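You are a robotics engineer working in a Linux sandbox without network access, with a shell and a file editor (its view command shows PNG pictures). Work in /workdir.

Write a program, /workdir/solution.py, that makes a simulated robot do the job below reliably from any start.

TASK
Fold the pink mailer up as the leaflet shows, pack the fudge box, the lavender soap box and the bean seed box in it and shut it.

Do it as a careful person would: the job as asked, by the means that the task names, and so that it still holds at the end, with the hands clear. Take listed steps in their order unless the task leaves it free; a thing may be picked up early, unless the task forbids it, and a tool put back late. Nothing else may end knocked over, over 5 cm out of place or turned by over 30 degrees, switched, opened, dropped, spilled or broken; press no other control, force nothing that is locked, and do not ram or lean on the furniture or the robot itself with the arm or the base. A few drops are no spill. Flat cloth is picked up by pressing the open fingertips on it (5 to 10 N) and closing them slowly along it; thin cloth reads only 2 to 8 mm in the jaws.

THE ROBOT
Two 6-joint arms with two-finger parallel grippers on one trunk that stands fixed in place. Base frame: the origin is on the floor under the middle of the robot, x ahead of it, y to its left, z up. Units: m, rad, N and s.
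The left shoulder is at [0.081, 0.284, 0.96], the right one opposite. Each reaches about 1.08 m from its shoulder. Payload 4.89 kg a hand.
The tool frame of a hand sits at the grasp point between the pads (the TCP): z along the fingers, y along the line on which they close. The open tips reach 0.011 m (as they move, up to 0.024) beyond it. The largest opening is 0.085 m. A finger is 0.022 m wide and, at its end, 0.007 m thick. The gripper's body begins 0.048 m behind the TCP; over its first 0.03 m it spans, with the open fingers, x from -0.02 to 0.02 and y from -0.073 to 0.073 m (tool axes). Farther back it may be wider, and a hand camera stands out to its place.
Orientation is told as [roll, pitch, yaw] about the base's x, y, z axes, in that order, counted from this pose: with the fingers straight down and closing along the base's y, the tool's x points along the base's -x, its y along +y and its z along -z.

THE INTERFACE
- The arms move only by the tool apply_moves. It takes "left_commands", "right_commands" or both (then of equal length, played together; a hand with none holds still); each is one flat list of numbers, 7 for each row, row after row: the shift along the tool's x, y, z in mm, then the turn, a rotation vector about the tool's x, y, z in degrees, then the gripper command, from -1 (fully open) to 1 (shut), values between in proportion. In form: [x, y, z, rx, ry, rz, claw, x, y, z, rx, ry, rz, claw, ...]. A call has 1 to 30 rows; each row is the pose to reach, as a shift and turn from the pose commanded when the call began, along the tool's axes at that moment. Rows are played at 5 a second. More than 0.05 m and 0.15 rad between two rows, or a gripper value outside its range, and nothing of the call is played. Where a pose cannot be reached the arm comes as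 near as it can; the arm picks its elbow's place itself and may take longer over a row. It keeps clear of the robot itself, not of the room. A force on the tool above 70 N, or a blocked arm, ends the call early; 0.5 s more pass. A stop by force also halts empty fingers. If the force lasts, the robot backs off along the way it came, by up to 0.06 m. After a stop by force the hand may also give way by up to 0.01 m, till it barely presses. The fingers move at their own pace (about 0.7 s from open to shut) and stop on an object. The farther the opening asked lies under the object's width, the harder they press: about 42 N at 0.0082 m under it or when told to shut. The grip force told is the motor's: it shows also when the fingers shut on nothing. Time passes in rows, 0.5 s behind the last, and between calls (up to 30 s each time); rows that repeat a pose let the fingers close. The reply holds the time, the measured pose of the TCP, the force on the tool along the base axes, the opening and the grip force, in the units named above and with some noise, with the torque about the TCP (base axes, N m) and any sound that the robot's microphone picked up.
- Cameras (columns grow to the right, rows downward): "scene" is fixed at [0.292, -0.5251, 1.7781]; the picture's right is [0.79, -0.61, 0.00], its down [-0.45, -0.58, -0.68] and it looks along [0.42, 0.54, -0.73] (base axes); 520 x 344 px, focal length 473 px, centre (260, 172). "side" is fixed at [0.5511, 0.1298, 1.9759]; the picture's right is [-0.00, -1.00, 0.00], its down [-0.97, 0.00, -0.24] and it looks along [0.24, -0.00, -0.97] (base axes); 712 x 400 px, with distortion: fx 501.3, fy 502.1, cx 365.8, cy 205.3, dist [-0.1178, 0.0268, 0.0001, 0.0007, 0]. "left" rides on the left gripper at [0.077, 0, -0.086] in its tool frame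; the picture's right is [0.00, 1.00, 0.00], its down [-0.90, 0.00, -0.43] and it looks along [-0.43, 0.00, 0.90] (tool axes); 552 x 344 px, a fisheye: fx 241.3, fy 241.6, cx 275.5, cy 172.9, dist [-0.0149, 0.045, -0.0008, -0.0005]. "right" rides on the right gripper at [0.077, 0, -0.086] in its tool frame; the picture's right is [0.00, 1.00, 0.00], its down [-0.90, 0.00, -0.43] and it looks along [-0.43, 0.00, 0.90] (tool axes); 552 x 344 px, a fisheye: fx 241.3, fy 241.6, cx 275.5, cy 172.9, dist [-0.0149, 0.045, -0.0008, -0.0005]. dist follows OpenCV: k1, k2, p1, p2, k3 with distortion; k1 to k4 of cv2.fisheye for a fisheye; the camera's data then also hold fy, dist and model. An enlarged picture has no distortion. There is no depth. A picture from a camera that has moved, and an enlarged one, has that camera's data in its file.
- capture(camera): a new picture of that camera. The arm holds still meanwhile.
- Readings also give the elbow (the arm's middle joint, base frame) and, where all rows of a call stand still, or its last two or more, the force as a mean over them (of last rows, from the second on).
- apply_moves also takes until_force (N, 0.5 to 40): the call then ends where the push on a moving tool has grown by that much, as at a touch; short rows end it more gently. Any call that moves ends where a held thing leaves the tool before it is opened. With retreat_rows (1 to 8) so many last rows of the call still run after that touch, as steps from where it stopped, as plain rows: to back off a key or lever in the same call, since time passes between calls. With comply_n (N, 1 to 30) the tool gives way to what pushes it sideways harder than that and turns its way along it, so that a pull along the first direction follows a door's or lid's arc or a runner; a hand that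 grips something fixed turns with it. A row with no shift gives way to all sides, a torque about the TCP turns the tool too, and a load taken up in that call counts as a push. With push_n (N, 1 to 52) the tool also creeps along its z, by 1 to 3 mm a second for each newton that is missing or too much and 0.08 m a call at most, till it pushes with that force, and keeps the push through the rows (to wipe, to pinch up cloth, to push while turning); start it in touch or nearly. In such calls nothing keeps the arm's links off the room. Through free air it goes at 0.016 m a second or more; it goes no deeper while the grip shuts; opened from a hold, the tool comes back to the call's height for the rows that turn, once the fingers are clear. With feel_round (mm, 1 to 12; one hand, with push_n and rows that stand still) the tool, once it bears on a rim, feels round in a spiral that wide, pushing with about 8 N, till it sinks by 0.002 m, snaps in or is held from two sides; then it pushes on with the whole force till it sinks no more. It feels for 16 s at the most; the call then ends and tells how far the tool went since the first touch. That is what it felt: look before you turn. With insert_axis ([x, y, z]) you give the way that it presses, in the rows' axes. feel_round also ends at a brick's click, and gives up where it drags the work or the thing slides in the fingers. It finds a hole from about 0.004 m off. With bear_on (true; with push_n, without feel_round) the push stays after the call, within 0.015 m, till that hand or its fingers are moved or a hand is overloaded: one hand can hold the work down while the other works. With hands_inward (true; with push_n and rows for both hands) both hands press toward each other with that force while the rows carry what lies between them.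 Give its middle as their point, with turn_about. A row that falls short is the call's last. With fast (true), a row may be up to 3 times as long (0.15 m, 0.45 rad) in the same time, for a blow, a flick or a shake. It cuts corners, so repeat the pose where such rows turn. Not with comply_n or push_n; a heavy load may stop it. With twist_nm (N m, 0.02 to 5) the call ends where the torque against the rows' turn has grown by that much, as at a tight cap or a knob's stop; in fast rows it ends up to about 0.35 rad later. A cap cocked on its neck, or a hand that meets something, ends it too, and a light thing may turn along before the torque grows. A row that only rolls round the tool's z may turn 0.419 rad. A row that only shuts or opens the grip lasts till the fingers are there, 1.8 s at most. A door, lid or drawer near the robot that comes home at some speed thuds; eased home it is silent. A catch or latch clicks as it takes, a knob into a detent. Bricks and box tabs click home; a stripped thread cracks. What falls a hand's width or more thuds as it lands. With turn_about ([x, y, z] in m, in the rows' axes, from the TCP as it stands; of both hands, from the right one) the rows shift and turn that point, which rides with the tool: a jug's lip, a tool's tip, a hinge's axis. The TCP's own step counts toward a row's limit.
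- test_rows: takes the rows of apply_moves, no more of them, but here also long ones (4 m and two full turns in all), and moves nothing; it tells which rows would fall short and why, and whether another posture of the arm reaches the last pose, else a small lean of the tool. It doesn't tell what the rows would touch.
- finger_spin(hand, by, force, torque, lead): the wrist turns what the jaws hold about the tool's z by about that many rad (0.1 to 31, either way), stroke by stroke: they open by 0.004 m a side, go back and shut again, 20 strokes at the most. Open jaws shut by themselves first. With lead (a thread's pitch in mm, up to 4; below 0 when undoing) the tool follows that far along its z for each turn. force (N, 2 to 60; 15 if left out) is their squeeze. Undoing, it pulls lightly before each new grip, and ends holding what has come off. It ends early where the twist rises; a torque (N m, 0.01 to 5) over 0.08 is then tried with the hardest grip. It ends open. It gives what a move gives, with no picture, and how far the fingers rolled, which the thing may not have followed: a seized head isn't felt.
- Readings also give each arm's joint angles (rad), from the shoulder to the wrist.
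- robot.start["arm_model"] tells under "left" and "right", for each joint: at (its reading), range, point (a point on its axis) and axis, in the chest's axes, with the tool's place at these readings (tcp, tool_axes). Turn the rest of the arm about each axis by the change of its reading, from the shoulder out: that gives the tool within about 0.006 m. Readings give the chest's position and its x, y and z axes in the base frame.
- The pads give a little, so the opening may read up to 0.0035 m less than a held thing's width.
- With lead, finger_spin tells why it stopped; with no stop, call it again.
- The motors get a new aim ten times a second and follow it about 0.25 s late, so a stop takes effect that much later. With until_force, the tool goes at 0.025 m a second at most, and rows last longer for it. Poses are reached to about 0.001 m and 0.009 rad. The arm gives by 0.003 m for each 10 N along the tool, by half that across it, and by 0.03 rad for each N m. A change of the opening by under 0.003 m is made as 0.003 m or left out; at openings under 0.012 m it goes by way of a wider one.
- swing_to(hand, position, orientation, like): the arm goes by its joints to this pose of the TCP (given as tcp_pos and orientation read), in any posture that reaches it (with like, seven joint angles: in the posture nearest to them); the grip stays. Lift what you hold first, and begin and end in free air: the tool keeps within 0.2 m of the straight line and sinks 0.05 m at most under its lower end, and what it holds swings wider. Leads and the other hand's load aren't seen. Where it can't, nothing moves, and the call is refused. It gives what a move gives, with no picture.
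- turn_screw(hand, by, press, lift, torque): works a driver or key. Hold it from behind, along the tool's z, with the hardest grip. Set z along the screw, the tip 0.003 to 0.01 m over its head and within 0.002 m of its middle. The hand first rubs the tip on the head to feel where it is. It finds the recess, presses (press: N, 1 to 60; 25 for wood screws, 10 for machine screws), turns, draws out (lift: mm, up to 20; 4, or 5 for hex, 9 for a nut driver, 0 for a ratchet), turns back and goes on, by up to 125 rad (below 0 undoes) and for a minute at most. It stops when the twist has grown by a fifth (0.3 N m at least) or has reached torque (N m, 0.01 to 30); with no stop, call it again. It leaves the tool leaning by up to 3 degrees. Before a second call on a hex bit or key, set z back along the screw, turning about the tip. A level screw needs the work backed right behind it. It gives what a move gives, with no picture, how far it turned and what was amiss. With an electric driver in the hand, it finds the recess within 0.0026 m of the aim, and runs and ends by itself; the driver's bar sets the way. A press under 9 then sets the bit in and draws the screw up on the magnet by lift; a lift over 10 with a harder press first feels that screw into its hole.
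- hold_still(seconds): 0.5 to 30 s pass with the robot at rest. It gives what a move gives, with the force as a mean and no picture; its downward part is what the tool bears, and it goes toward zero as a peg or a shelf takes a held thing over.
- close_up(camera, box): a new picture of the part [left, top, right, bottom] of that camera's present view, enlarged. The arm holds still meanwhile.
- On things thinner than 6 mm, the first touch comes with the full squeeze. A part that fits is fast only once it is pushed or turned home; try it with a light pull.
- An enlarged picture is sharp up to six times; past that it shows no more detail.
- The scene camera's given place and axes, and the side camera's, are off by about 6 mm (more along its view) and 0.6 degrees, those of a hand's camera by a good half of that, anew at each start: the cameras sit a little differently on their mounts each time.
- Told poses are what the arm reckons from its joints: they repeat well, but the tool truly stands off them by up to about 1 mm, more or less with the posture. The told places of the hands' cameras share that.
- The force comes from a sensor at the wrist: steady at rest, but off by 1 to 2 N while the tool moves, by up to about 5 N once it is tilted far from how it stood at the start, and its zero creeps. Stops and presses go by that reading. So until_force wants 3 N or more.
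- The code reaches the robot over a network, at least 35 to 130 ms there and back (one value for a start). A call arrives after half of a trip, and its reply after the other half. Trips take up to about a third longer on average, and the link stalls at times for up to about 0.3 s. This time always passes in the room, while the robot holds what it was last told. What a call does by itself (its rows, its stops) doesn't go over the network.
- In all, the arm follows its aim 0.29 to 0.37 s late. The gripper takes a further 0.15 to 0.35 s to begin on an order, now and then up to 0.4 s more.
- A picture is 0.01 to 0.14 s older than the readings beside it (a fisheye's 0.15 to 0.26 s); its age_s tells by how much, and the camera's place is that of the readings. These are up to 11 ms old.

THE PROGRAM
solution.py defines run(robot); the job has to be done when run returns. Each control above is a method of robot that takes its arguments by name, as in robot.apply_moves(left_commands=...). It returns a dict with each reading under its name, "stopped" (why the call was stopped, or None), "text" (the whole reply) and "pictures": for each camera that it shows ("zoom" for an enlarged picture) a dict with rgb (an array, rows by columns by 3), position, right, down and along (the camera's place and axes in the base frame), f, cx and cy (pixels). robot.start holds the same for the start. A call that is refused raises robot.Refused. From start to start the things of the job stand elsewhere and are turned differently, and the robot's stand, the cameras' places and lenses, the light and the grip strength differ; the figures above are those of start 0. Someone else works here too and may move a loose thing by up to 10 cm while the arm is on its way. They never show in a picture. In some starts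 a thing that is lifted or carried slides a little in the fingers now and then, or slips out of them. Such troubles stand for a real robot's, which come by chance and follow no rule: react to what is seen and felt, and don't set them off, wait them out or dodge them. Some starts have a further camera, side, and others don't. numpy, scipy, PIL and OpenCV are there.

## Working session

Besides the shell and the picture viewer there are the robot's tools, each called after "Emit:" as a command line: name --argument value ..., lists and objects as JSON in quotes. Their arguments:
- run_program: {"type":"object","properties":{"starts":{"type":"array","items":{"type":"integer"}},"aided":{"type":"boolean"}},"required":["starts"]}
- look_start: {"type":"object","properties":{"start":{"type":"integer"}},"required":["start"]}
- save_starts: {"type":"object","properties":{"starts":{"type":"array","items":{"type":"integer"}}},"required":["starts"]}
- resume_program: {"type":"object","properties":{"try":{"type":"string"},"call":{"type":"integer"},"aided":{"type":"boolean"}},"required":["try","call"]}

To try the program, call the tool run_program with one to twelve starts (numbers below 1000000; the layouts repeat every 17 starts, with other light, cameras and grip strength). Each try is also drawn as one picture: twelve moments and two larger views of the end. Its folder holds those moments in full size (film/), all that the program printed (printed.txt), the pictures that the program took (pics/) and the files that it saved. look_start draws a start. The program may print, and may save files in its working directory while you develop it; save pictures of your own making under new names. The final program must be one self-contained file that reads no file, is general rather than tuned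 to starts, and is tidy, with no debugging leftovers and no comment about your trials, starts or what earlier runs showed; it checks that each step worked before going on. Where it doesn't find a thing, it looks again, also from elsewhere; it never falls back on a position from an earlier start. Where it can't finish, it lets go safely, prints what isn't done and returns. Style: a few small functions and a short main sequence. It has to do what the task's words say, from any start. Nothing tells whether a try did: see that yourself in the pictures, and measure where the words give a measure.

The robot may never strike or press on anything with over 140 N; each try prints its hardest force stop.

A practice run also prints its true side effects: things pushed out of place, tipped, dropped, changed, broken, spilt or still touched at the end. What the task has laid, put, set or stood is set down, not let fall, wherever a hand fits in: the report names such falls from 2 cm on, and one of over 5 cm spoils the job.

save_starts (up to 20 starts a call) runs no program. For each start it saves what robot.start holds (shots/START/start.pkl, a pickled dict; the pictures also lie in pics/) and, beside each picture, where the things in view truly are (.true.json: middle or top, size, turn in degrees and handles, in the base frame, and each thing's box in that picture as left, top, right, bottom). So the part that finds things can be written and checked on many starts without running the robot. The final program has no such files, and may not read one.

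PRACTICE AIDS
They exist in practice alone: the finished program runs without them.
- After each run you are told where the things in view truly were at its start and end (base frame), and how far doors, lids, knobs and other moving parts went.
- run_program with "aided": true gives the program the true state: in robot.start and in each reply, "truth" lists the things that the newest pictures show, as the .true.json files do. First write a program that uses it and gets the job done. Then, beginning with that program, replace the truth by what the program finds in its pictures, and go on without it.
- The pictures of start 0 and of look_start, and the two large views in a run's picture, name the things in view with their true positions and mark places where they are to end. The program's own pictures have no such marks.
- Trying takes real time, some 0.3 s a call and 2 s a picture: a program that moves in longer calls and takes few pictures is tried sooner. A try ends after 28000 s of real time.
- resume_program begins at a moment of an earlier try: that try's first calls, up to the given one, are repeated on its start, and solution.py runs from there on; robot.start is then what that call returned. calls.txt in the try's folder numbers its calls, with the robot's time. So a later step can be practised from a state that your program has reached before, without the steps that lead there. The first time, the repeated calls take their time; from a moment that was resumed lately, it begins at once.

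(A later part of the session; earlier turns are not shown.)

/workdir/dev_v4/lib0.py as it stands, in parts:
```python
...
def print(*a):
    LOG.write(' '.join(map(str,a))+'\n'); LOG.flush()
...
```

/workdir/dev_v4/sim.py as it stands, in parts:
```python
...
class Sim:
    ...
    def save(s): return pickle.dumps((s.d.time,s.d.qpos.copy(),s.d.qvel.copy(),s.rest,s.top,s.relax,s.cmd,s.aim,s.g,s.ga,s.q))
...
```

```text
truly, at the end (base frame, m): pink mailer middle [0.708, 0.015, 0.741], turned -88.0 degrees; fudge box middle [0.705, 0.069, 0.752], turned 4.0 degrees; pink mailer inside top [0.712, 0.015, 0.743], turned -88.0 degrees; lavender soap box middle [0.712, -0.038, 0.752], turned -179.0 degrees; bean seed box middle [0.71, 0.016, 0.752], turned 2.0 degrees; pink mailer right wall top middle [0.712, -0.08, 0.805], turned to 81.3 degrees (shut 90.0, open 0.0); pink mailer left wall top middle [0.704, 0.11, 0.805], turned to 81.6 degrees (shut 90.0, open 0.0); pink mailer right outer wall middle [0.712, -0.084, 0.773], turned to 89.6 degrees (shut 90.0, open 0.0); pink mailer left outer wall middle [0.704, 0.113, 0.773], turned to 89.6 degrees (shut 90.0, open 0.0); pink mailer right front ear middle [0.682, -0.081, 0.772], turned to 89.5 degrees (shut 90.0, open 0.0); pink mailer left front ear middle [0.674, 0.109, 0.772], turned to 89.5 degrees (shut 90.0, open 0.0); pink mailer right inner wall middle [0.712, -0.076, 0.775], turned to 98.0 degrees (shut 90.0, open 0.0); pink mailer left inner wall middle [0.704, 0.106, 0.775], turned to 97.6 degrees (shut 90.0, open 0.0); pink mailer right lid wing middle [0.712, -0.068, 0.78], turned to 101.0 degrees (shut 90.0, open 0.0); pink mailer left lid wing middle [0.705, 0.098, 0.78], turned to 100.3 degrees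 (shut 90.0, open 0.0); pink mailer right back ear middle [0.742, -0.079, 0.771], turned to 89.5 degrees (shut 90.0, open 0.0)
truly, parts that move: pink mailer right inner wall turns from 90 (shut) to 0 (open) degrees: 0 at the start, -0.1 to 109.5 on the way, 98 at the end; pink mailer tuck flap turns from 90 (shut) to 0 (open) degrees: -0 at the start, -0 to 115.3 on the way, 88.7 at the end; pink mailer right wall top turns from 90 (shut) to 0 (open) degrees: 0 at the start, -0.3 to 98.5 on the way, 81.3 at the end; pink mailer right outer wall turns from 90 (shut) to 0 (open) degrees: -0 at the start, -1.2 to 90.4 on the way, 89.6 at the end; pink mailer right front ear turns from 90 (shut) to 0 (open) degrees: -0 at the start, -21 to 155.3 on the way, 89.5 at the end; pink mailer right back ear turns from 90 (shut) to 0 (open) degrees: 0 at the start, -26.2 to 155.4 on the way, 89.5 at the end; pink mailer lid turns from 90 (shut) to 0 (open) degrees: -0 at the start, -44.3 to 90.9 on the way, 90.9 at the end; pink mailer left lid wing turns from 90 (shut) to 0 (open) degrees: 0 at the start, 0 to 170.7 on the way, 100.3 at the end

start 315: the program ran to its end; ended at 699 s after 324 calls; force stops 0; side effects: none; picture: runs/059_start315/film.png
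truly, at the start (base frame, m): pink mailer middle [0.746, -0.017, 0.741], turned -111.0 degrees; fudge box middle [0.798, 0.297, 0.749], turned 103.0 degrees; pink mailer inside top [0.749, -0.018, 0.743], turned -111.0 degrees; lavender soap box middle [0.878, -0.399, 0.749], turned -107.0 degrees; bean seed box middle [0.7, -0.398, 0.749], turned -130.0 degrees; pink mailer front wall middle [0.666, 0.014, 0.741], turned to 0.0 degrees (shut 90.0, open 0.0); pink mailer left front ear middle [0.71, 0.124, 0.741], turned to -0.0 degrees (shut 90.0, open 0.0); pink mailer right inner wall middle [0.674, -0.203, 0.741], turned to 0.0 degrees (shut 90.0, open 0.0); pink mailer right front ear middle [0.624, -0.097, 0.741], turned to -0.0 degrees (shut 90.0, open 0.0); pink mailer right wall top middle [0.686, -0.171, 0.741], turned to 0.0 degrees (shut 90.0, open 0.0); pink mailer left outer wall middle [0.792, 0.104, 0.741], turned to -0.0 degrees (shut 90.0, open 0.0); pink mailer left wall top middle [0.805, 0.137, 0.741], turned to 0.0 degrees (shut 90.0, open 0.0); pink mailer left inner wall middle [0.817, 0.169, 0.741], turned to 0.0 degrees (shut 90.0, open 0.0); pink mailer right outer wall middle [0.699, -0.138, 0.741], turned to -0.0 degrees (shut 90.0, open 0.0); pink mailer right back ear middle [0.781, -0.158, 0.741], turned to 0.0 degrees (shut 90.0, open 0.0)
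truly, at the end (base frame, m): pink mailer middle [0.659, 0.015, 0.741], turned -88.0 degrees; fudge box middle [0.655, 0.07, 0.752], turned -178.0 degrees; pink mailer inside top [0.663, 0.015, 0.743], turned -88.0 degrees; lavender soap box middle [0.659, -0.037, 0.752], turned 180.0 degrees; bean seed box middle [0.659, 0.016, 0.752], turned -179.0 degrees; pink mailer right wall top middle [0.661, -0.08, 0.805], turned to 81.1 degrees (shut 90.0, open 0.0); pink mailer left wall top middle [0.656, 0.11, 0.805], turned to 81.4 degrees (shut 90.0, open 0.0); pink mailer right outer wall middle [0.661, -0.083, 0.773], turned to 89.6 degrees (shut 90.0, open 0.0); pink mailer left outer wall middle [0.656, 0.114, 0.773], turned to 89.6 degrees (shut 90.0, open 0.0); pink mailer right front ear middle [0.631, -0.081, 0.772], turned to 89.5 degrees (shut 90.0, open 0.0); pink mailer left front ear middle [0.626, 0.109, 0.772], turned to 89.5 degrees (shut 90.0, open 0.0); pink mailer right inner wall middle [0.661, -0.076, 0.775], turned to 98.1 degrees (shut 90.0, open 0.0); pink mailer left inner wall middle [0.656, 0.107, 0.775], turned to 97.9 degrees (shut 90.0, open 0.0); pink mailer right lid wing middle [0.662, -0.068, 0.779], turned to 100.1 degrees (shut 90.0, open 0.0); pink mailer left lid wing middle [0.658, 0.098, 0.779], turned to 101.1 degrees (shut 90.0, open 0.0); pink mailer right back ear middle [0.691, -0.079, 0.771], turned to 89.5 degrees (shut 90.0, open 0.0)
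truly, parts that move: pink mailer front wall turns from 90 (shut) to 0 (open) degrees: 0 at the start, -1.1 to 142.1 on the way, 89.3 at the end; pink mailer left front ear turns from 90 (shut) to 0 (open) degrees: -0 at the start, -14.8 to 154.1 on the way, 89.5 at the end; pink mailer right inner wall turns from 90 (shut) to 0 (open) degrees: 0 at the start, 0 to 109 on the way, 98.1 at the end; pink mailer right front ear turns from 90 (shut) to 0 (open) degrees: -0 at the start, -14.8 to 155.5 on the way, 89.5 at the end; pink mailer right wall top turns from 90 (shut) to 0 (open) degrees: 0 at the start, 0 to 98 on the way, 81.1 at the end; pink mailer left outer wall turns from 90 (shut) to 0 (open) degrees: -0 at the start, -0 to 90.4 on the way, 89.6 at the end; pink mailer left wall top turns from 90 (shut) to 0 (open) degrees: 0 at the start, 0 to 99.5 on the way, 81.4 at the end; pink mailer left inner wall turns from 90 (shut) to 0 (open) degrees: 0 at the start, 0 to 108.4 on the way, 97.9 at the end

start 309: the program ran to its end; ended at 767 s after 370 calls; force stops 0; side effects: none; picture: runs/059_start309/film.png
truly, at the start (base frame, m): pink mailer middle [0.796, 0.007, 0.741], turned 83.0 degrees; fudge box middle [0.794, 0.326, 0.749], turned -117.0 degrees; pink mailer inside top [0.792, 0.008, 0.743], turned 83.0 degrees; lavender soap box middle [0.971, -0.239, 0.749], turned -95.0 degrees; bean seed box middle [0.724, -0.289, 0.749], turned 96.0 degrees; pink mailer left inner wall middle [0.774, -0.191, 0.741], turned to 0.0 degrees (shut 90.0, open 0.0); pink mailer left wall top middle [0.778, -0.157, 0.741], turned to 0.0 degrees (shut 90.0, open 0.0); pink mailer left back ear middle [0.699, -0.101, 0.741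], turned to 0.0 degrees (shut 90.0, open 0.0); pink mailer left outer wall middle [0.782, -0.122, 0.741], turned to -0.0 degrees (shut 90.0, open 0.0); pink mailer right lid wing middle [0.64, 0.136, 0.741], turned to 0.0 degrees (shut 90.0, open 0.0); pink mailer left lid wing middle [0.615, -0.083, 0.741], turned to 0.0 degrees (shut 90.0, open 0.0); pink mailer right back ear middle [0.726, 0.135, 0.741], turned to 0.0 degrees (shut 90.0, open 0.0); pink mailer left front ear middle [0.867, -0.12, 0.741], turned to -0.0 degrees (shut 90.0, open 0.0); pink mailer right inner wall middle [0.819, 0.205, 0.741], turned to 0.0 degrees (shut 90.0, open 0.0); pink mailer right wall top middle [0.815, 0.171, 0.741], turned to 0.0 degrees (shut 90.0, open 0.0); pink mailer right outer wall middle [0.811, 0.136, 0.741], turned to -0.0 degrees (shut 90.0, open 0.0)
truly, at the end (base frame, m): pink mailer middle [0.705, 0.011, 0.741], turned -88.0 degrees; fudge box middle [0.704, 0.063, 0.752], turned -177.0 degrees; pink mailer inside top [0.709, 0.011, 0.743], turned -88.0 degrees; lavender soap box middle [0.706, -0.043, 0.752], turned -179.0 degrees; bean seed box middle [0.704, 0.011, 0.752], turned 2.0 degrees; pink mailer left wall top middle [0.702, 0.106, 0.805], turned to 81.7 degrees (shut 90.0, open 0.0); pink mailer right wall top middle [0.708, -0.084, 0.805], turned to 81.4 degrees (shut 90.0, open 0.0); pink mailer left outer wall middle [0.702, 0.109, 0.773], turned to 89.6 degrees (shut 90.0, open 0.0); pink mailer left front ear middle [0.672, 0.105, 0.772], turned to 89.5 degrees (shut 90.0, open 0.0); pink mailer right outer wall middle [0.709, -0.088, 0.773], turned to 89.6 degrees (shut 90.0, open 0.0); pink mailer right front ear middle [0.678, -0.085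, 0.772], turned to 89.5 degrees (shut 90.0, open 0.0); pink mailer left inner wall middle [0.702, 0.102, 0.775], turned to 97.6 degrees (shut 90.0, open 0.0); pink mailer right inner wall middle [0.708, -0.081, 0.775], turned to 97.9 degrees (shut 90.0, open 0.0); pink mailer left lid wing middle [0.704, 0.093, 0.78], turned to 100.9 degrees (shut 90.0, open 0.0); pink mailer right lid wing middle [0.709, -0.072, 0.78], turned to 100.3 degrees (shut 90.0, open 0.0); pink mailer left back ear middle [0.732, 0.107, 0.771], turned to 89.5 degrees (shut 90.0, open 0.0)
truly, parts that move: pink mailer left inner wall turns from 90 (shut) to 0 (open) degrees: 0 at the start, -0.2 to 109.7 on the way, 97.6 at the end; pink mailer left wall top turns from 90 (shut) to 0 (open) degrees: 0 at the start, -0.3 to 99.5 on the way, 81.7 at the end; pink mailer left back ear turns from 90 (shut) to 0 (open) degrees: 0 at the start, -25.5 to 155.2 on the way, 89.5 at the end; pink mailer left outer wall turns from 90 (shut) to 0 (open) degrees: -0 at the start, -1.5 to 90.4 on the way, 89.6 at the end; pink mailer right lid wing turns from 90 (shut) to 0 (open) degrees: 0 at the start, 0 to 171.2 on the way, 100.3 at the end; pink mailer left lid wing turns from 90 (shut) to 0 (open) degrees: 0 at the start, 0 to 171.7 on the way, 100.9 at the end; pink mailer right back ear turns from 90 (shut) to 0 (open) degrees: 0 at the start, -25.5 to 154.4 on the way, 89.5 at the end; pink mailer left front ear turns from 90 (shut) to 0 (open) degrees: -0 at the start, -17.9 to 155.1 on the way, 89.5 at the end

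start 318: the program ran to its end; ended at 689 s after 330 calls; force stops 0; side effects: none; picture: runs/059_start318/film.png
truly, at the start (base frame, m): pink mailer middle [0.754, -0.017, 0.741], turned -103.0 degrees; fudge box middle [0.946, 0.263, 0.749], turned -136.0 degrees; pink mailer inside top [0.758, -0.018, 0.743], turned -103.0 degrees; lavender soap box middle [0.959, -0.273, 0.749], turned -30.0 degrees; bean seed box middle [0.711, -0.418, 0.749], turned 158.0 degrees; pink mailer left front ear middle [0.699, 0.118, 0.741], turned to -0.0 degrees (shut 90.0, open 0.0); pink mailer right inner wall middle [0.709, -0.211, 0.741], turned to 0.0 degrees (shut 90.0, open 0.0); pink mailer right wall top middle [0.717, -0.178, 0.741], turned to 0.0 degrees (shut 90.0, open 0.0); pink mailer front wall middle [0.671, 0.002, 0.741], turned to 0.0 degrees (shut 90.0, open 0.0); pink mailer right outer wall middle [0.725, -0.144, 0.741], turned to -0.0 degrees (shut 90.0, open 0.0); pink mailer left outer wall middle [0.783, 0.11, 0.741], turned to -0.0 degrees (shut 90.0, open 0.0); pink mailer left wall top middle [0.791, 0.144, 0.741], turned to 0.0 degrees (shut 90.0, open 0.0); pink mailer left inner wall middle [0.799, 0.177, 0.741], turned to 0.0 degrees (shut 90.0, open 0.0); pink mailer right back ear middle [0.809, -0.152, 0.741], turned to 0.0 degrees (shut 90.0, open 0.0); pink mailer right front ear middle [0.645, -0.114, 0.741], turned to -0.0 degrees (shut 90.0, open 0.0); pink mailer right lid wing middle [0.895, -0.163, 0.741], turned to 0.0 degrees (shut 90.0, open 0.0)
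truly, at the end (base frame, m): pink mailer middle [0.708, 0.017, 0.741], turned -88.0 degrees; fudge box middle [0.706, 0.07, 0.752], turned -177.0 degrees; pink mailer inside top [0.712, 0.017, 0.743], turned -88.0 degrees; lavender soap box middle [0.712, -0.036, 0.752], turned 0.0 degrees; bean seed box middle [0.71, 0.017, 0.752], turned -179.0 degrees; pink mailer right wall top middle [0.711, -0.078, 0.805], turned to 81.3 degrees (shut 90.0, open 0.0); pink mailer left wall top middle [0.706, 0.112, 0.805], turned to 81.4 degrees (shut 90.0, open 0.0); pink mailer left outer wall middle [0.706, 0.115, 0.773], turned to 89.6 degrees (shut 90.0, open 0.0); pink mailer right outer wall middle [0.711, -0.082, 0.773], turned to 89.6 degrees (shut 90.0, open 0.0); pink mailer left front ear middle [0.675, 0.111, 0.772], turned to 89.5 degrees (shut 90.0, open 0.0); pink mailer right front ear middle [0.68, -0.079, 0.772], turned to 89.5 degrees (shut 90.0, open 0.0); pink mailer right inner wall middle [0.711, -0.074, 0.775], turned to 98.0 degrees (shut 90.0, open 0.0); pink mailer left inner wall middle [0.706, 0.108, 0.775], turned to 97.9 degrees (shut 90.0, open 0.0); pink mailer right lid wing middle [0.712, -0.066, 0.78], turned to 100.9 degrees (shut 90.0, open 0.0); pink mailer left lid wing middle [0.707, 0.099, 0.78], turned to 101.2 degrees (shut 90.0, open 0.0); pink mailer right back ear middle [0.74, -0.077, 0.771], turned to 89.5 degrees (shut 90.0, open 0.0)
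truly, parts that move: pink mailer left front ear turns from 90 (shut) to 0 (open) degrees: -0 at the start, -18.2 to 152.8 on the way, 89.5 at the end; pink mailer right inner wall turns from 90 (shut) to 0 (open) degrees: 0 at the start, 0 to 109 on the way, 98 at the end; pink mailer right wall top turns from 90 (shut) to 0 (open) degrees: 0 at the start, 0 to 98.4 on the way, 81.3 at the end; pink mailer front wall turns from 90 (shut) to 0 (open) degrees: 0 at the start, -1.1 to 142.9 on the way, 89.2 at the end; pink mailer right outer wall turns from 90 (shut) to 0 (open) degrees: -0 at the start, -0 to 90.4 on the way, 89.6 at the end; pink mailer left outer wall turns from 90 (shut) to 0 (open) degrees: -0 at the start, -0 to 90.4 on the way, 89.6 at the end; pink mailer left wall top turns from 90 (shut) to 0 (open) degrees: 0 at the start, 0 to 99.4 on the way, 81.4 at the end; pink mailer left inner wall turns from 90 (shut) to 0 (open) degrees: 0 at the start, 0 to 108.8 on the way, 97.9 at the end

start 320: the program ran to its end; ended at 686 s after 328 calls; force stops 0; side effects: none; picture: runs/059_start320/film.png
truly, at the start (base frame, m): pink mailer middle [0.746, -0.151, 0.741], turned -86.0 degrees; fudge box middle [0.852, 0.16, 0.749], turned -26.0 degrees; pink mailer inside top [0.75, -0.151, 0.743], turned -86.0 degrees; lavender soap box middle [0.858, -0.377, 0.749], turned -63.0 degrees; bean seed box middle [0.782, -0.487, 0.749], turned 134.0 degrees; pink mailer right inner wall middle [0.761, -0.349, 0.741], turned to 0.0 degrees (shut 90.0, open 0.0); pink mailer right front ear middle [0.671, -0.276, 0.741], turned to -0.0 degrees (shut 90.0, open 0.0); pink mailer right wall top middle [0.759, -0.315, 0.741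], turned to 0.0 degrees (shut 90.0, open 0.0); pink mailer right outer wall middle [0.756, -0.281, 0.741], turned to -0.0 degrees (shut 90.0, open 0.0); pink mailer left front ear middle [0.653, -0.039, 0.741], turned to -0.0 degrees (shut 90.0, open 0.0); pink mailer left inner wall middle [0.731, 0.048, 0.741], turned to 0.0 degrees (shut 90.0, open 0.0); pink mailer left wall top middle [0.733, 0.013, 0.741], turned to 0.0 degrees (shut 90.0, open 0.0); pink mailer left outer wall middle [0.736, -0.021, 0.741], turned to -0.0 degrees (shut 90.0, open 0.0); pink mailer right back ear middle [0.839, -0.263, 0.741], turned to 0.0 degrees (shut 90.0, open 0.0); pink mailer front wall middle [0.661, -0.158, 0.741], turned to 0.0 degrees (shut 90.0, open 0.0)
truly, at the end (base frame, m): pink mailer middle [0.713, 0.01, 0.741], turned -86.0 degrees; fudge box middle [0.711, 0.063, 0.752], turned 6.0 degrees; pink mailer inside top [0.717, 0.01, 0.743], turned -86.0 degrees; lavender soap box middle [0.719, -0.044, 0.752], turned 4.0 degrees; bean seed box middle [0.714, 0.009, 0.752], turned -175.0 degrees; pink mailer right wall top middle [0.721, -0.085, 0.805], turned to 81.2 degrees (shut 90.0, open 0.0); pink mailer left wall top middle [0.706, 0.104, 0.805], turned to 81.3 degrees (shut 90.0, open 0.0); pink mailer left outer wall middle [0.706, 0.108, 0.773], turned to 89.6 degrees (shut 90.0, open 0.0); pink mailer right outer wall middle [0.721, -0.089, 0.773], turned to 89.6 degrees (shut 90.0, open 0.0); pink mailer left front ear middle [0.676, 0.102, 0.772], turned to 89.5 degrees (shut 90.0, open 0.0); pink mailer right front ear middle [0.69, -0.088, 0.772], turned to 89.5 degrees (shut 90.0, open 0.0); pink mailer left inner wall middle [0.707, 0.101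, 0.775], turned to 98.0 degrees (shut 90.0, open 0.0); pink mailer right inner wall middle [0.72, -0.082, 0.775], turned to 98.1 degrees (shut 90.0, open 0.0); pink mailer left lid wing middle [0.708, 0.092, 0.78], turned to 101.2 degrees (shut 90.0, open 0.0); pink mailer right lid wing middle [0.72, -0.072, 0.78], turned to 101.7 degrees (shut 90.0, open 0.0); pink mailer right back ear middle [0.75, -0.083, 0.771], turned to 89.5 degrees (shut 90.0, open 0.0)
truly, parts that move: pink mailer right inner wall turns from 90 (shut) to 0 (open) degrees: 0 at the start, 0 to 109.2 on the way, 98.1 at the end; pink mailer right front ear turns from 90 (shut) to 0 (open) degrees: -0 at the start, -21.6 to 153.6 on the way, 89.5 at the end; pink mailer right wall top turns from 90 (shut) to 0 (open) degrees: 0 at the start, 0 to 98.4 on the way, 81.2 at the end; pink mailer right outer wall turns from 90 (shut) to 0 (open) degrees: -0 at the start, -0 to 90.4 on the way, 89.6 at the end; pink mailer left front ear turns from 90 (shut) to 0 (open) degrees: -0 at the start, -21.6 to 152.6 on the way, 89.5 at the end; pink mailer left inner wall turns from 90 (shut) to 0 (open) degrees: 0 at the start, 0 to 109.7 on the way, 98 at the end; pink mailer left wall top turns from 90 (shut) to 0 (open) degrees: 0 at the start, 0 to 99.4 on the way, 81.3 at the end; pink mailer left outer wall turns from 90 (shut) to 0 (open) degrees: -0 at the start, -0 to 90.4 on the way, 89.6 at the end

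start 321: the program ran to its end; ended at 740 s after 361 calls; force stops 0; side effects: none; picture: runs/059_start321/film.png
truly, at the start (base frame, m): pink mailer middle [0.819, 0.108, 0.741], turned 132.0 degrees; fudge box middle [0.748, 0.436, 0.749], turned -19.0 degrees; pink mailer inside top [0.816, 0.105, 0.743], turned 132.0 degrees; lavender soap box middle [0.81, -0.222, 0.749], turned 138.0 degrees; bean seed box middle [0.686, -0.264, 0.749], turned 63.0 degrees; pink mailer right inner wall middle [0.684, 0.254, 0.741], turned to 0.0 degrees (shut 90.0, open 0.0); pink mailer right wall top middle [0.707, 0.229, 0.741], turned to 0.0 degrees (shut 90.0, open 0.0); pink mailer right outer wall middle [0.731, 0.203, 0.741], turned to -0.0 degrees (shut 90.0, open 0.0); pink mailer right front ear middle [0.8, 0.252, 0.741], turned to -0.0 degrees (shut 90.0, open 0.0); pink mailer tuck flap middle [0.634, -0.061, 0.741], turned to -0.0 degrees (shut 90.0, open 0.0); pink mailer right back ear middle [0.676, 0.138, 0.741], turned to 0.0 degrees (shut 90.0, open 0.0); pink mailer left lid wing middle [0.768, -0.088, 0.741], turned to 0.0 degrees (shut 90.0, open 0.0); pink mailer lid middle [0.694, -0.007, 0.741], turned to -0.0 degrees (shut 90.0, open 0.0); pink mailer right lid wing middle [0.619, 0.074, 0.741], turned to 0.0 degrees (shut 90.0, open 0.0); pink mailer left back ear middle [0.837, -0.037, 0.741], turned to 0.0 degrees (shut 90.0, open 0.0); pink mailer back wall middle [0.755, 0.05, 0.741], turned to -0.0 degrees (shut 90.0, open 0.0)
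truly, at the end (base frame, m): pink mailer middle [0.659, 0.012, 0.741], turned -87.0 degrees; fudge box middle [0.656, 0.066, 0.752], turned 4.0 degrees; pink mailer inside top [0.663, 0.012, 0.743], turned -87.0 degrees; lavender soap box middle [0.662, -0.041, 0.752], turned -179.0 degrees; bean seed box middle [0.657, 0.012, 0.752], turned 2.0 degrees; pink mailer right wall top middle [0.664, -0.083, 0.805], turned to 81.5 degrees (shut 90.0, open 0.0); pink mailer left wall top middle [0.654, 0.107, 0.805], turned to 82.2 degrees (shut 90.0, open 0.0); pink mailer right outer wall middle [0.664, -0.086, 0.773], turned to 89.6 degrees (shut 90.0, open 0.0); pink mailer left outer wall middle [0.654, 0.11, 0.773], turned to 89.6 degrees (shut 90.0, open 0.0); pink mailer right front ear middle [0.633, -0.085, 0.772], turned to 89.5 degrees (shut 90.0, open 0.0); pink mailer left front ear middle [0.624, 0.105, 0.772], turned to 89.5 degrees (shut 90.0, open 0.0); pink mailer right inner wall middle [0.663, -0.079, 0.775], turned to 97.7 degrees (shut 90.0, open 0.0); pink mailer left inner wall middle [0.655, 0.103, 0.774], turned to 97.1 degrees (shut 90.0, open 0.0); pink mailer right lid wing middle [0.664, -0.07, 0.779], turned to 101.0 degrees (shut 90.0, open 0.0); pink mailer left lid wing middle [0.656, 0.094, 0.779], turned to 101.1 degrees (shut 90.0, open 0.0); pink mailer left back ear middle [0.684, 0.108, 0.771], turned to 89.5 degrees (shut 90.0, open 0.0)
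truly, parts that move: pink mailer right inner wall turns from 90 (shut) to 0 (open) degrees: 0 at the start, -0.1 to 109.1 on the way, 97.7 at the end; pink mailer right wall top turns from 90 (shut) to 0 (open) degrees: 0 at the start, -0.1 to 98.6 on the way, 81.5 at the end; pink mailer right outer wall turns from 90 (shut) to 0 (open) degrees: -0 at the start, -1.4 to 90.4 on the way, 89.6 at the end; pink mailer right front ear turns from 90 (shut) to 0 (open) degrees: -0 at the start, -21 to 154.8 on the way, 89.5 at the end; pink mailer tuck flap turns from 90 (shut) to 0 (open) degrees: -0 at the start, -0 to 115.2 on the way, 88.2 at the end; pink mailer right back ear turns from 90 (shut) to 0 (open) degrees: 0 at the start, -25.6 to 154.1 on the way, 89.5 at the end; pink mailer left lid wing turns from 90 (shut) to 0 (open) degrees: 0 at the start, 0 to 172 on the way, 101.1 at the end; pink mailer lid turns from 90 (shut) to 0 (open) degrees: -0 at the start, -46.3 to 91.4 on the way, 91.4 at the end

start 307: the program ran to its end; ended at 746 s after 341 calls; force stops 0; side effects: none; picture: runs/059_start307/film.png
truly, at the start (base frame, m): pink mailer middle [0.789, 0.048, 0.741], turned -12.0 degrees; fudge box middle [0.64, 0.233, 0.749], turned 59.0 degrees; pink mailer inside top [0.79, 0.052, 0.743], turned -12.0 degrees; lavender soap box middle [0.636, -0.174, 0.749], turned 110.0 degrees; bean seed box middle [0.854, -0.325, 0.749], turned -14.0 degrees; pink mailer left inner wall middle [0.595, 0.09, 0.741], turned to 0.0 degrees (shut 90.0, open 0.0); pink mailer left wall top middle [0.628, 0.083, 0.741], turned to 0.0 degrees (shut 90.0, open 0.0); pink mailer left back ear middle [0.691, 0.155, 0.741], turned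 to 0.0 degrees (shut 90.0, open 0.0); pink mailer left outer wall middle [0.662, 0.076, 0.741], turned to -0.0 degrees (shut 90.0, open 0.0); pink mailer left lid wing middle [0.718, 0.237, 0.741], turned to 0.0 degrees (shut 90.0, open 0.0); pink mailer left front ear middle [0.655, -0.009, 0.741], turned to -0.0 degrees (shut 90.0, open 0.0); pink mailer back wall middle [0.808, 0.132, 0.741], turned to -0.0 degrees (shut 90.0, open 0.0); pink mailer lid middle [0.826, 0.213, 0.741], turned to -0.0 degrees (shut 90.0, open 0.0); pink mailer front wall middle [0.771, -0.035, 0.741], turned to 0.0 degrees (shut 90.0, open 0.0); pink mailer tuck flap middle [0.843, 0.292, 0.741], turned to -0.0 degrees (shut 90.0, open 0.0)
truly, at the end (base frame, m): pink mailer middle [0.655, 0.012, 0.741], turned -88.0 degrees; fudge box middle [0.653, 0.066, 0.752], turned 3.0 degrees; pink mailer inside top [0.659, 0.012, 0.743], turned -88.0 degrees; lavender soap box middle [0.658, -0.041, 0.752], turned -179.0 degrees; bean seed box middle [0.656, 0.013, 0.752], turned 2.0 degrees; pink mailer right wall top middle [0.659, -0.083, 0.805], turned to 83.0 degrees (shut 90.0, open 0.0); pink mailer left wall top middle [0.652, 0.107, 0.805], turned to 81.6 degrees (shut 90.0, open 0.0); pink mailer right outer wall middle [0.659, -0.086, 0.773], turned to 89.6 degrees (shut 90.0, open 0.0); pink mailer left outer wall middle [0.652, 0.111, 0.773], turned to 89.6 degrees (shut 90.0, open 0.0); pink mailer right front ear middle [0.628, -0.084, 0.772], turned to 89.5 degrees (shut 90.0, open 0.0); pink mailer left front ear middle [0.621, 0.106, 0.772], turned to 89.5 degrees (shut 90.0, open 0.0); pink mailer right inner wall middle [0.659, -0.079, 0.774], turned to 96.3 degrees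 (shut 90.0, open 0.0); pink mailer left inner wall middle [0.652, 0.104, 0.775], turned to 97.7 degrees (shut 90.0, open 0.0); pink mailer right lid wing middle [0.66, -0.07, 0.78], turned to 101.0 degrees (shut 90.0, open 0.0); pink mailer left lid wing middle [0.653, 0.095, 0.78], turned to 101.2 degrees (shut 90.0, open 0.0); pink mailer right back ear middle [0.688, -0.082, 0.771], turned to 89.5 degrees (shut 90.0, open 0.0)
truly, parts that move: pink mailer left inner wall turns from 90 (shut) to 0 (open) degrees: 0 at the start, -0.5 to 108.4 on the way, 97.7 at the end; pink mailer left wall top turns from 90 (shut) to 0 (open) degrees: 0 at the start, -0.5 to 99.4 on the way, 81.6 at the end; pink mailer left back ear turns from 90 (shut) to 0 (open) degrees: 0 at the start, -23 to 156.6 on the way, 89.5 at the end; pink mailer left outer wall turns from 90 (shut) to 0 (open) degrees: -0 at the start, -0.8 to 90.4 on the way, 89.6 at the end; pink mailer left lid wing turns from 90 (shut) to 0 (open) degrees: 0 at the start, 0 to 172 on the way, 101.2 at the end; pink mailer left front ear turns from 90 (shut) to 0 (open) degrees: -0 at the start, -20.3 to 152.3 on the way, 89.5 at the end; pink mailer back wall turns from 90 (shut) to 0 (open) degrees: -0 at the start, -0.5 to 144.7 on the way, 91.2 at the end; pink mailer lid turns from 90 (shut) to 0 (open) degrees: -0 at the start, -45.6 to 91.2 on the way, 91.2 at the end
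```

```bash
cd /workdir; ls -d runs/059_*; for d in runs/059_*; do echo "== $d"; cat $d/printed.txt; done; ls runs/059_start306 runs/059_start306/film; wc -l solution.py
```

```text
runs/059_start306
runs/059_start307
runs/059_start308
runs/059_start309
runs/059_start310
runs/059_start313
runs/059_start314
runs/059_start315
runs/059_start317
runs/059_start318
runs/059_start320
runs/059_start321
== runs/059_start306
== runs/059_start307
== runs/059_start308
== runs/059_start309
== runs/059_start310
== runs/059_start313
== runs/059_start314
== runs/059_start315
== runs/059_start317
== runs/059_start318
== runs/059_start320
== runs/059_start321
runs/059_start306:
calls.txt
film
film.png
pics
printed.txt
solution.py

runs/059_start306/film:
00_0s.png
01_27s.png
02_69s.png
03_91s.png
04_121s.png
05_185s.png
06_245s.png
07_345s.png
08_431s.png
09_537s.png
10_738s.png
11_786s.png
1113 solution.py
```

```bash
cd /workdir; cmp solution.py runs/059_start306/solution.py && echo same; python3 -c "
import glob
from PIL import Image, ImageDraw
fs=sorted(glob.glob('runs/059_start*/film/11_*.png'))
ims=[Image.open(f).convert('RGB') for f in fs]
print([i.size for i in ims])
w,h=ims[0].size
for k in range(2):
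    M=Image.new('RGB',(w*3,h*2))
    for j,(f,i) in enumerate(list(zip(fs,ims))[k*6:k*6+6]):
        ImageDraw.Draw(i).text((5,20),f.split('/')[1],fill=(255,255,0))
        M.paste(i,((j%3)*w,(j//3)*h))
    M.save(f'/tmp/end059_{k}.png')
print(Image.open('runs/059_start306/film.png').size)
"
```

```text
same
[(640, 400), (640, 400), (640, 400), (640, 400), (640, 400), (640, 400), (640, 400), (640, 400), (640, 400), (640, 400), (640, 400), (640, 400)]
(1280, 1000)
```

View /workdir/runs/059_start306/film.png

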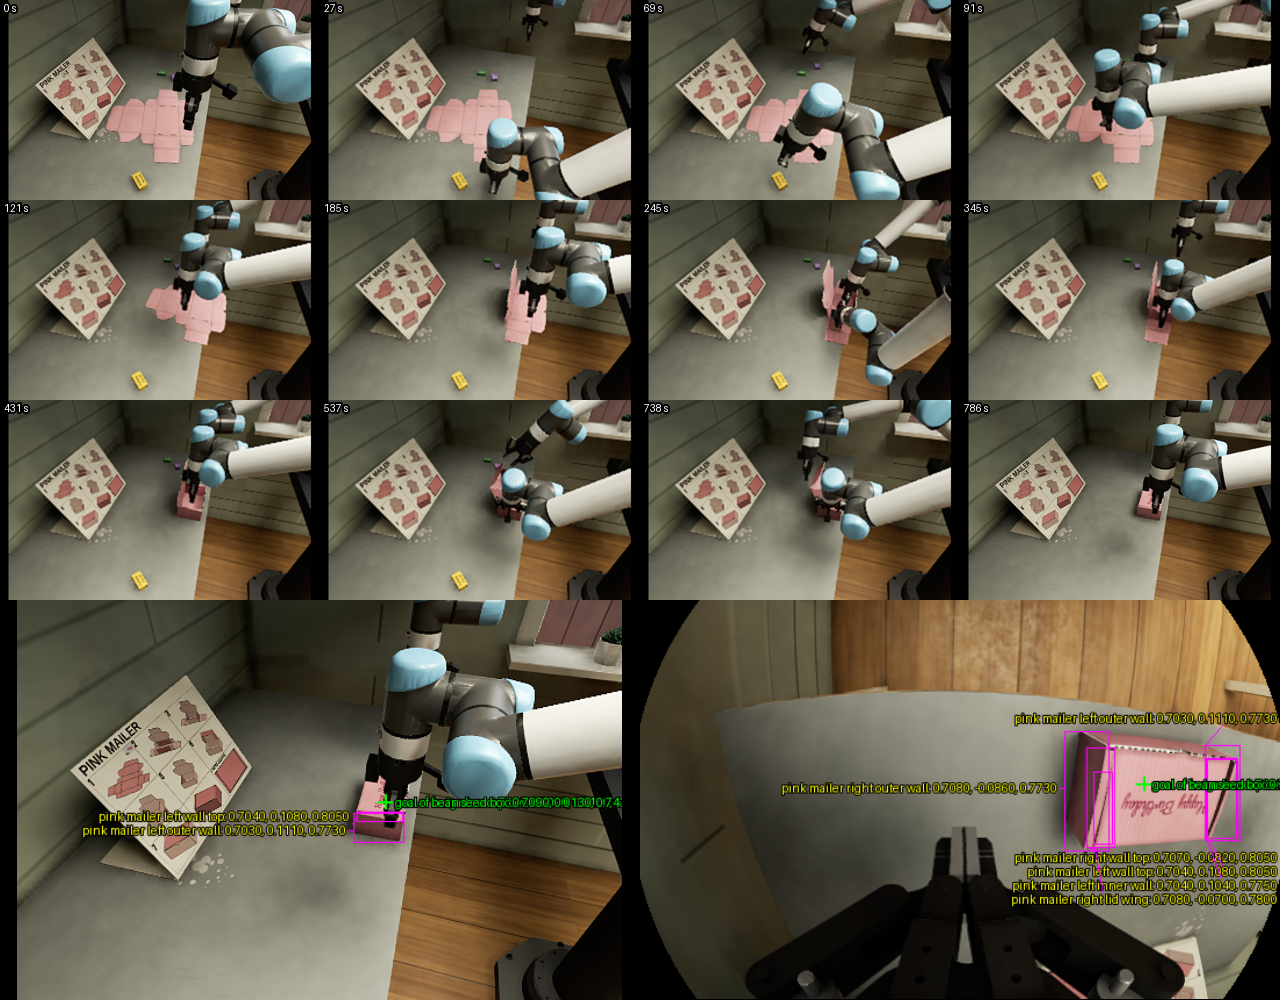

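```bash
cd /workdir; python3 -c "
import glob
from PIL import Image, ImageDraw
fs=sorted(glob.glob('runs/059_start*/film.png'))
M=Image.new('RGB',(640*3,400*2)); N=Image.new('RGB',(640*3,400*2))
for j,f in enumerate(fs):
    i=Image.open(f).convert('RGB').crop((640,600,1280,1000))
    ImageDraw.Draw(i).text((5,5),f.split('/')[1],fill=(255,255,0))
    (M if j<6 else N).paste(i,((j%3)*640,((j%6)//3)*400))
M.save('/tmp/h059_0.png'); N.save('/tmp/h059_1.png')
"
for d in runs/059_*; do echo "$d $(wc -l < $d/calls.txt) $(ls $d/pics/*.png | wc -l)"; done; tail -5 runs/059_start306/calls.txt | cut -c1-200; ls runs/059_start306/pics | tail -8
```

```text
runs/059_start306 378 49
runs/059_start307 341 43
runs/059_start308 344 43
runs/059_start309 370 47
runs/059_start310 312 39
runs/059_start313 330 42
runs/059_start314 342 43
runs/059_start315 324 40
runs/059_start317 310 39
runs/059_start318 330 43
runs/059_start320 328 41
runs/059_start321 361 47
374 782.7 s apply_moves
375 783.8 s hold_still
376 783.9 s capture
377 784.0 s capture
378 785.8 s apply_moves
398_right.json
398_right.png
399_left.json
399_left.png
425_right.json
425_right.png
426_left.json
426_left.png
```

View /tmp/h059_0.png

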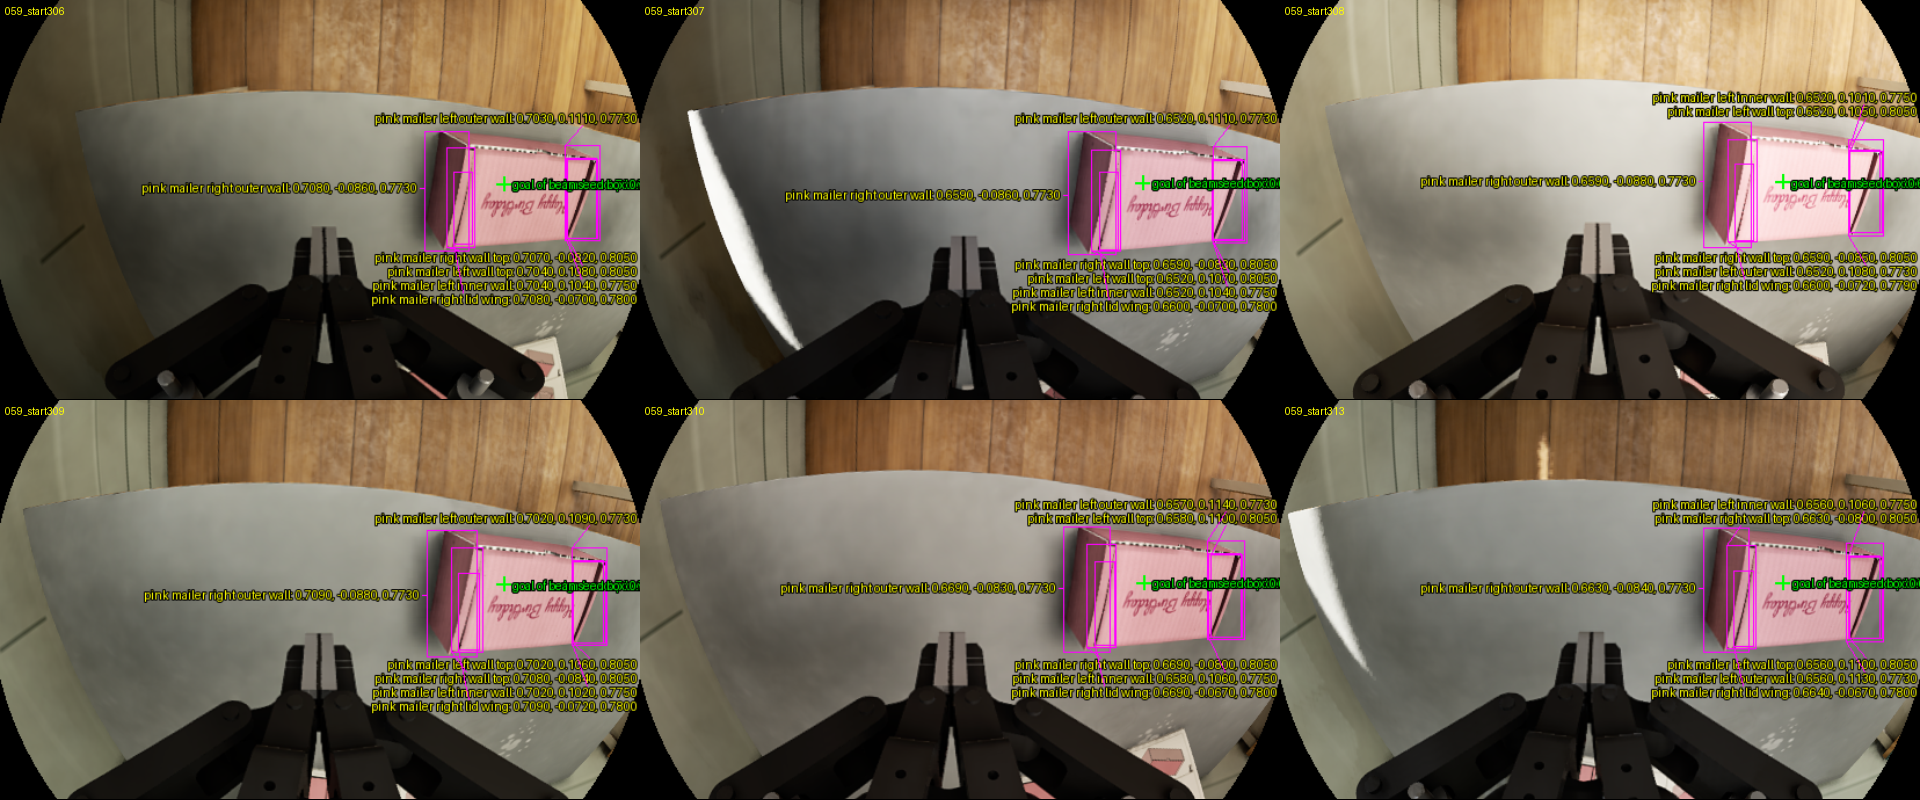

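View /tmp/h059_1.png

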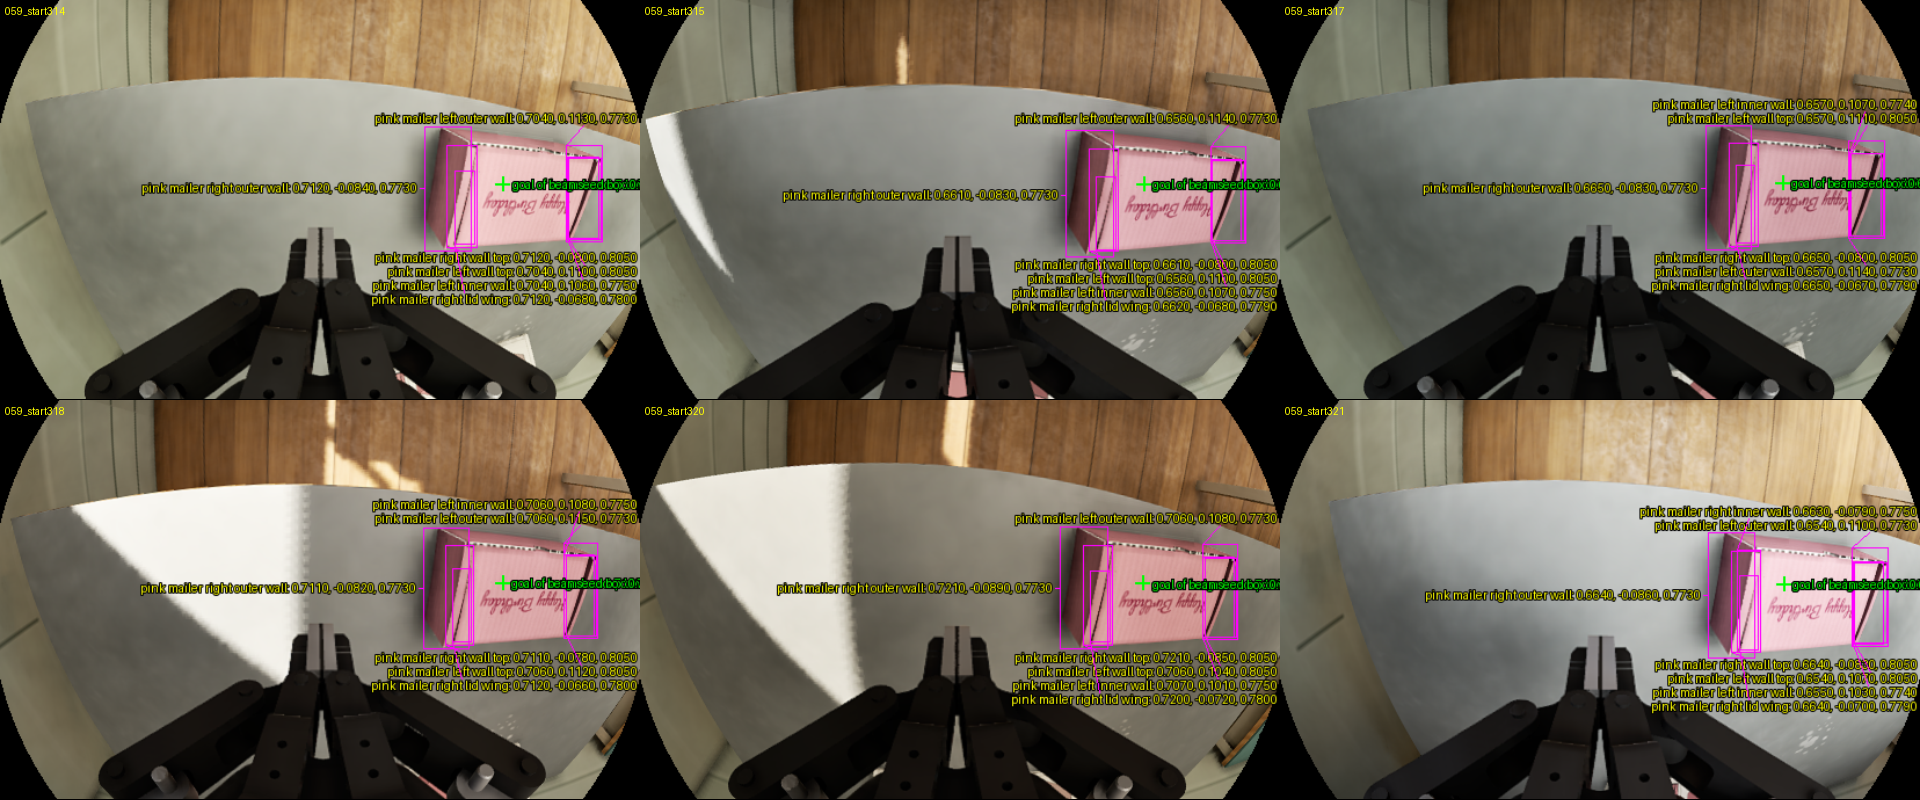

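```bash
cd /workdir; grep -nEi "open\(|pickle|imwrite|\.save|truth|debug|trial|start [0-9]|earlier run" solution.py; echo ---; grep -n "print(" solution.py; echo ---; grep -n "^def \|^class " solution.py | tail -50; echo ---; sed -n '/^def run(/,$p' solution.py; echo ---; head -5 runs/059_start306/calls.txt; cut -d' ' -f4- runs/059_*/calls.txt | sort | uniq -c | sort -rn | head -20
```

```text
---
1112:            print(f"Stopped: {trouble}. Not done: {', '.join(name for name, _ in STEPS[number:])}.")
---
495:def feel_table(rig):
510:def choose_grip(rig, side, item):
524:def holding(grip, place, height, gap):
530:def carry(rig, grip, route):
553:def make_room(rig, item, swept):
570:def notch(side, u, v, *normals):
587:def fingers_in(notches, place, play):
596:def swing_route(rig):
608:def cage_range(rig, notches, route):
619:def slide(rig, notches, route, play):
634:def bring_to_edge(rig):
663:def swing(start, toward, angle):
669:def against(axes, point, along, push, margin, length):
675:def squared(axes):
681:def stand_by(rig, *sides):
687:def hold_down(rig, side, u, v, gap, axes=STOOPED):
692:def measure(rig, thing):
700:def make_sure(rig, step, thing, points, panels):
709:def fold(rig, side, stroke, dwell, back, step=8):
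716:def raise_back_wall(rig):
745:def raise_front_wall(rig):
759:def fold_ear_pair(rig, side):
778:def straighten_walls(rig):
792:def fold_ears(rig):
798:def raise_side(rig, side):
818:def roll_side(rig, side):
846:def set_back(rig):
856:def fold_tray(rig):
875:def on_lid(angle, u, radius=LID_LENGTH):
880:def fold_wing(rig, side):
900:def fold_wings(rig):
905:def hold_rim(rig, side):
912:def free_rim(rig, side):
918:def fold_tuck(rig):
936:def fold_lid_flaps(rig):
942:def bring_lid_forward(rig):
953:def close_lid(rig):
979:def lower_lid(rig):
986:def shut(rig):
992:def in_mailer(rig, u, v):
997:def fetch(rig, item, slot):
1005:def by_tray(rig, item):
1016:def draw(rig, point, slot):
1032:def reseat(rig, item, slot):
1042:def pack(rig, item, u):
1059:def spread(rig):
1067:def pack_all(rig):
1076:def clear_table(rig):
1090:def let_go(rig):
1105:def run(robot):
---
def run(robot):
    rig = Rig(robot)
    for number, (_, step) in enumerate(STEPS):
        try:
            step(rig)
        except (Unfinished, robot.Refused) as trouble:
            let_go(rig)
            print(f"Stopped: {trouble}. Not done: {', '.join(name for name, _ in STEPS[number:])}.")
            return
---
1 2.3 s apply_moves
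2 3.4 s hold_still
3 3.5 s capture
4 3.8 s capture
5 6.9 s apply_moves
   3157 apply_moves
    468 capture
    445 hold_still
```

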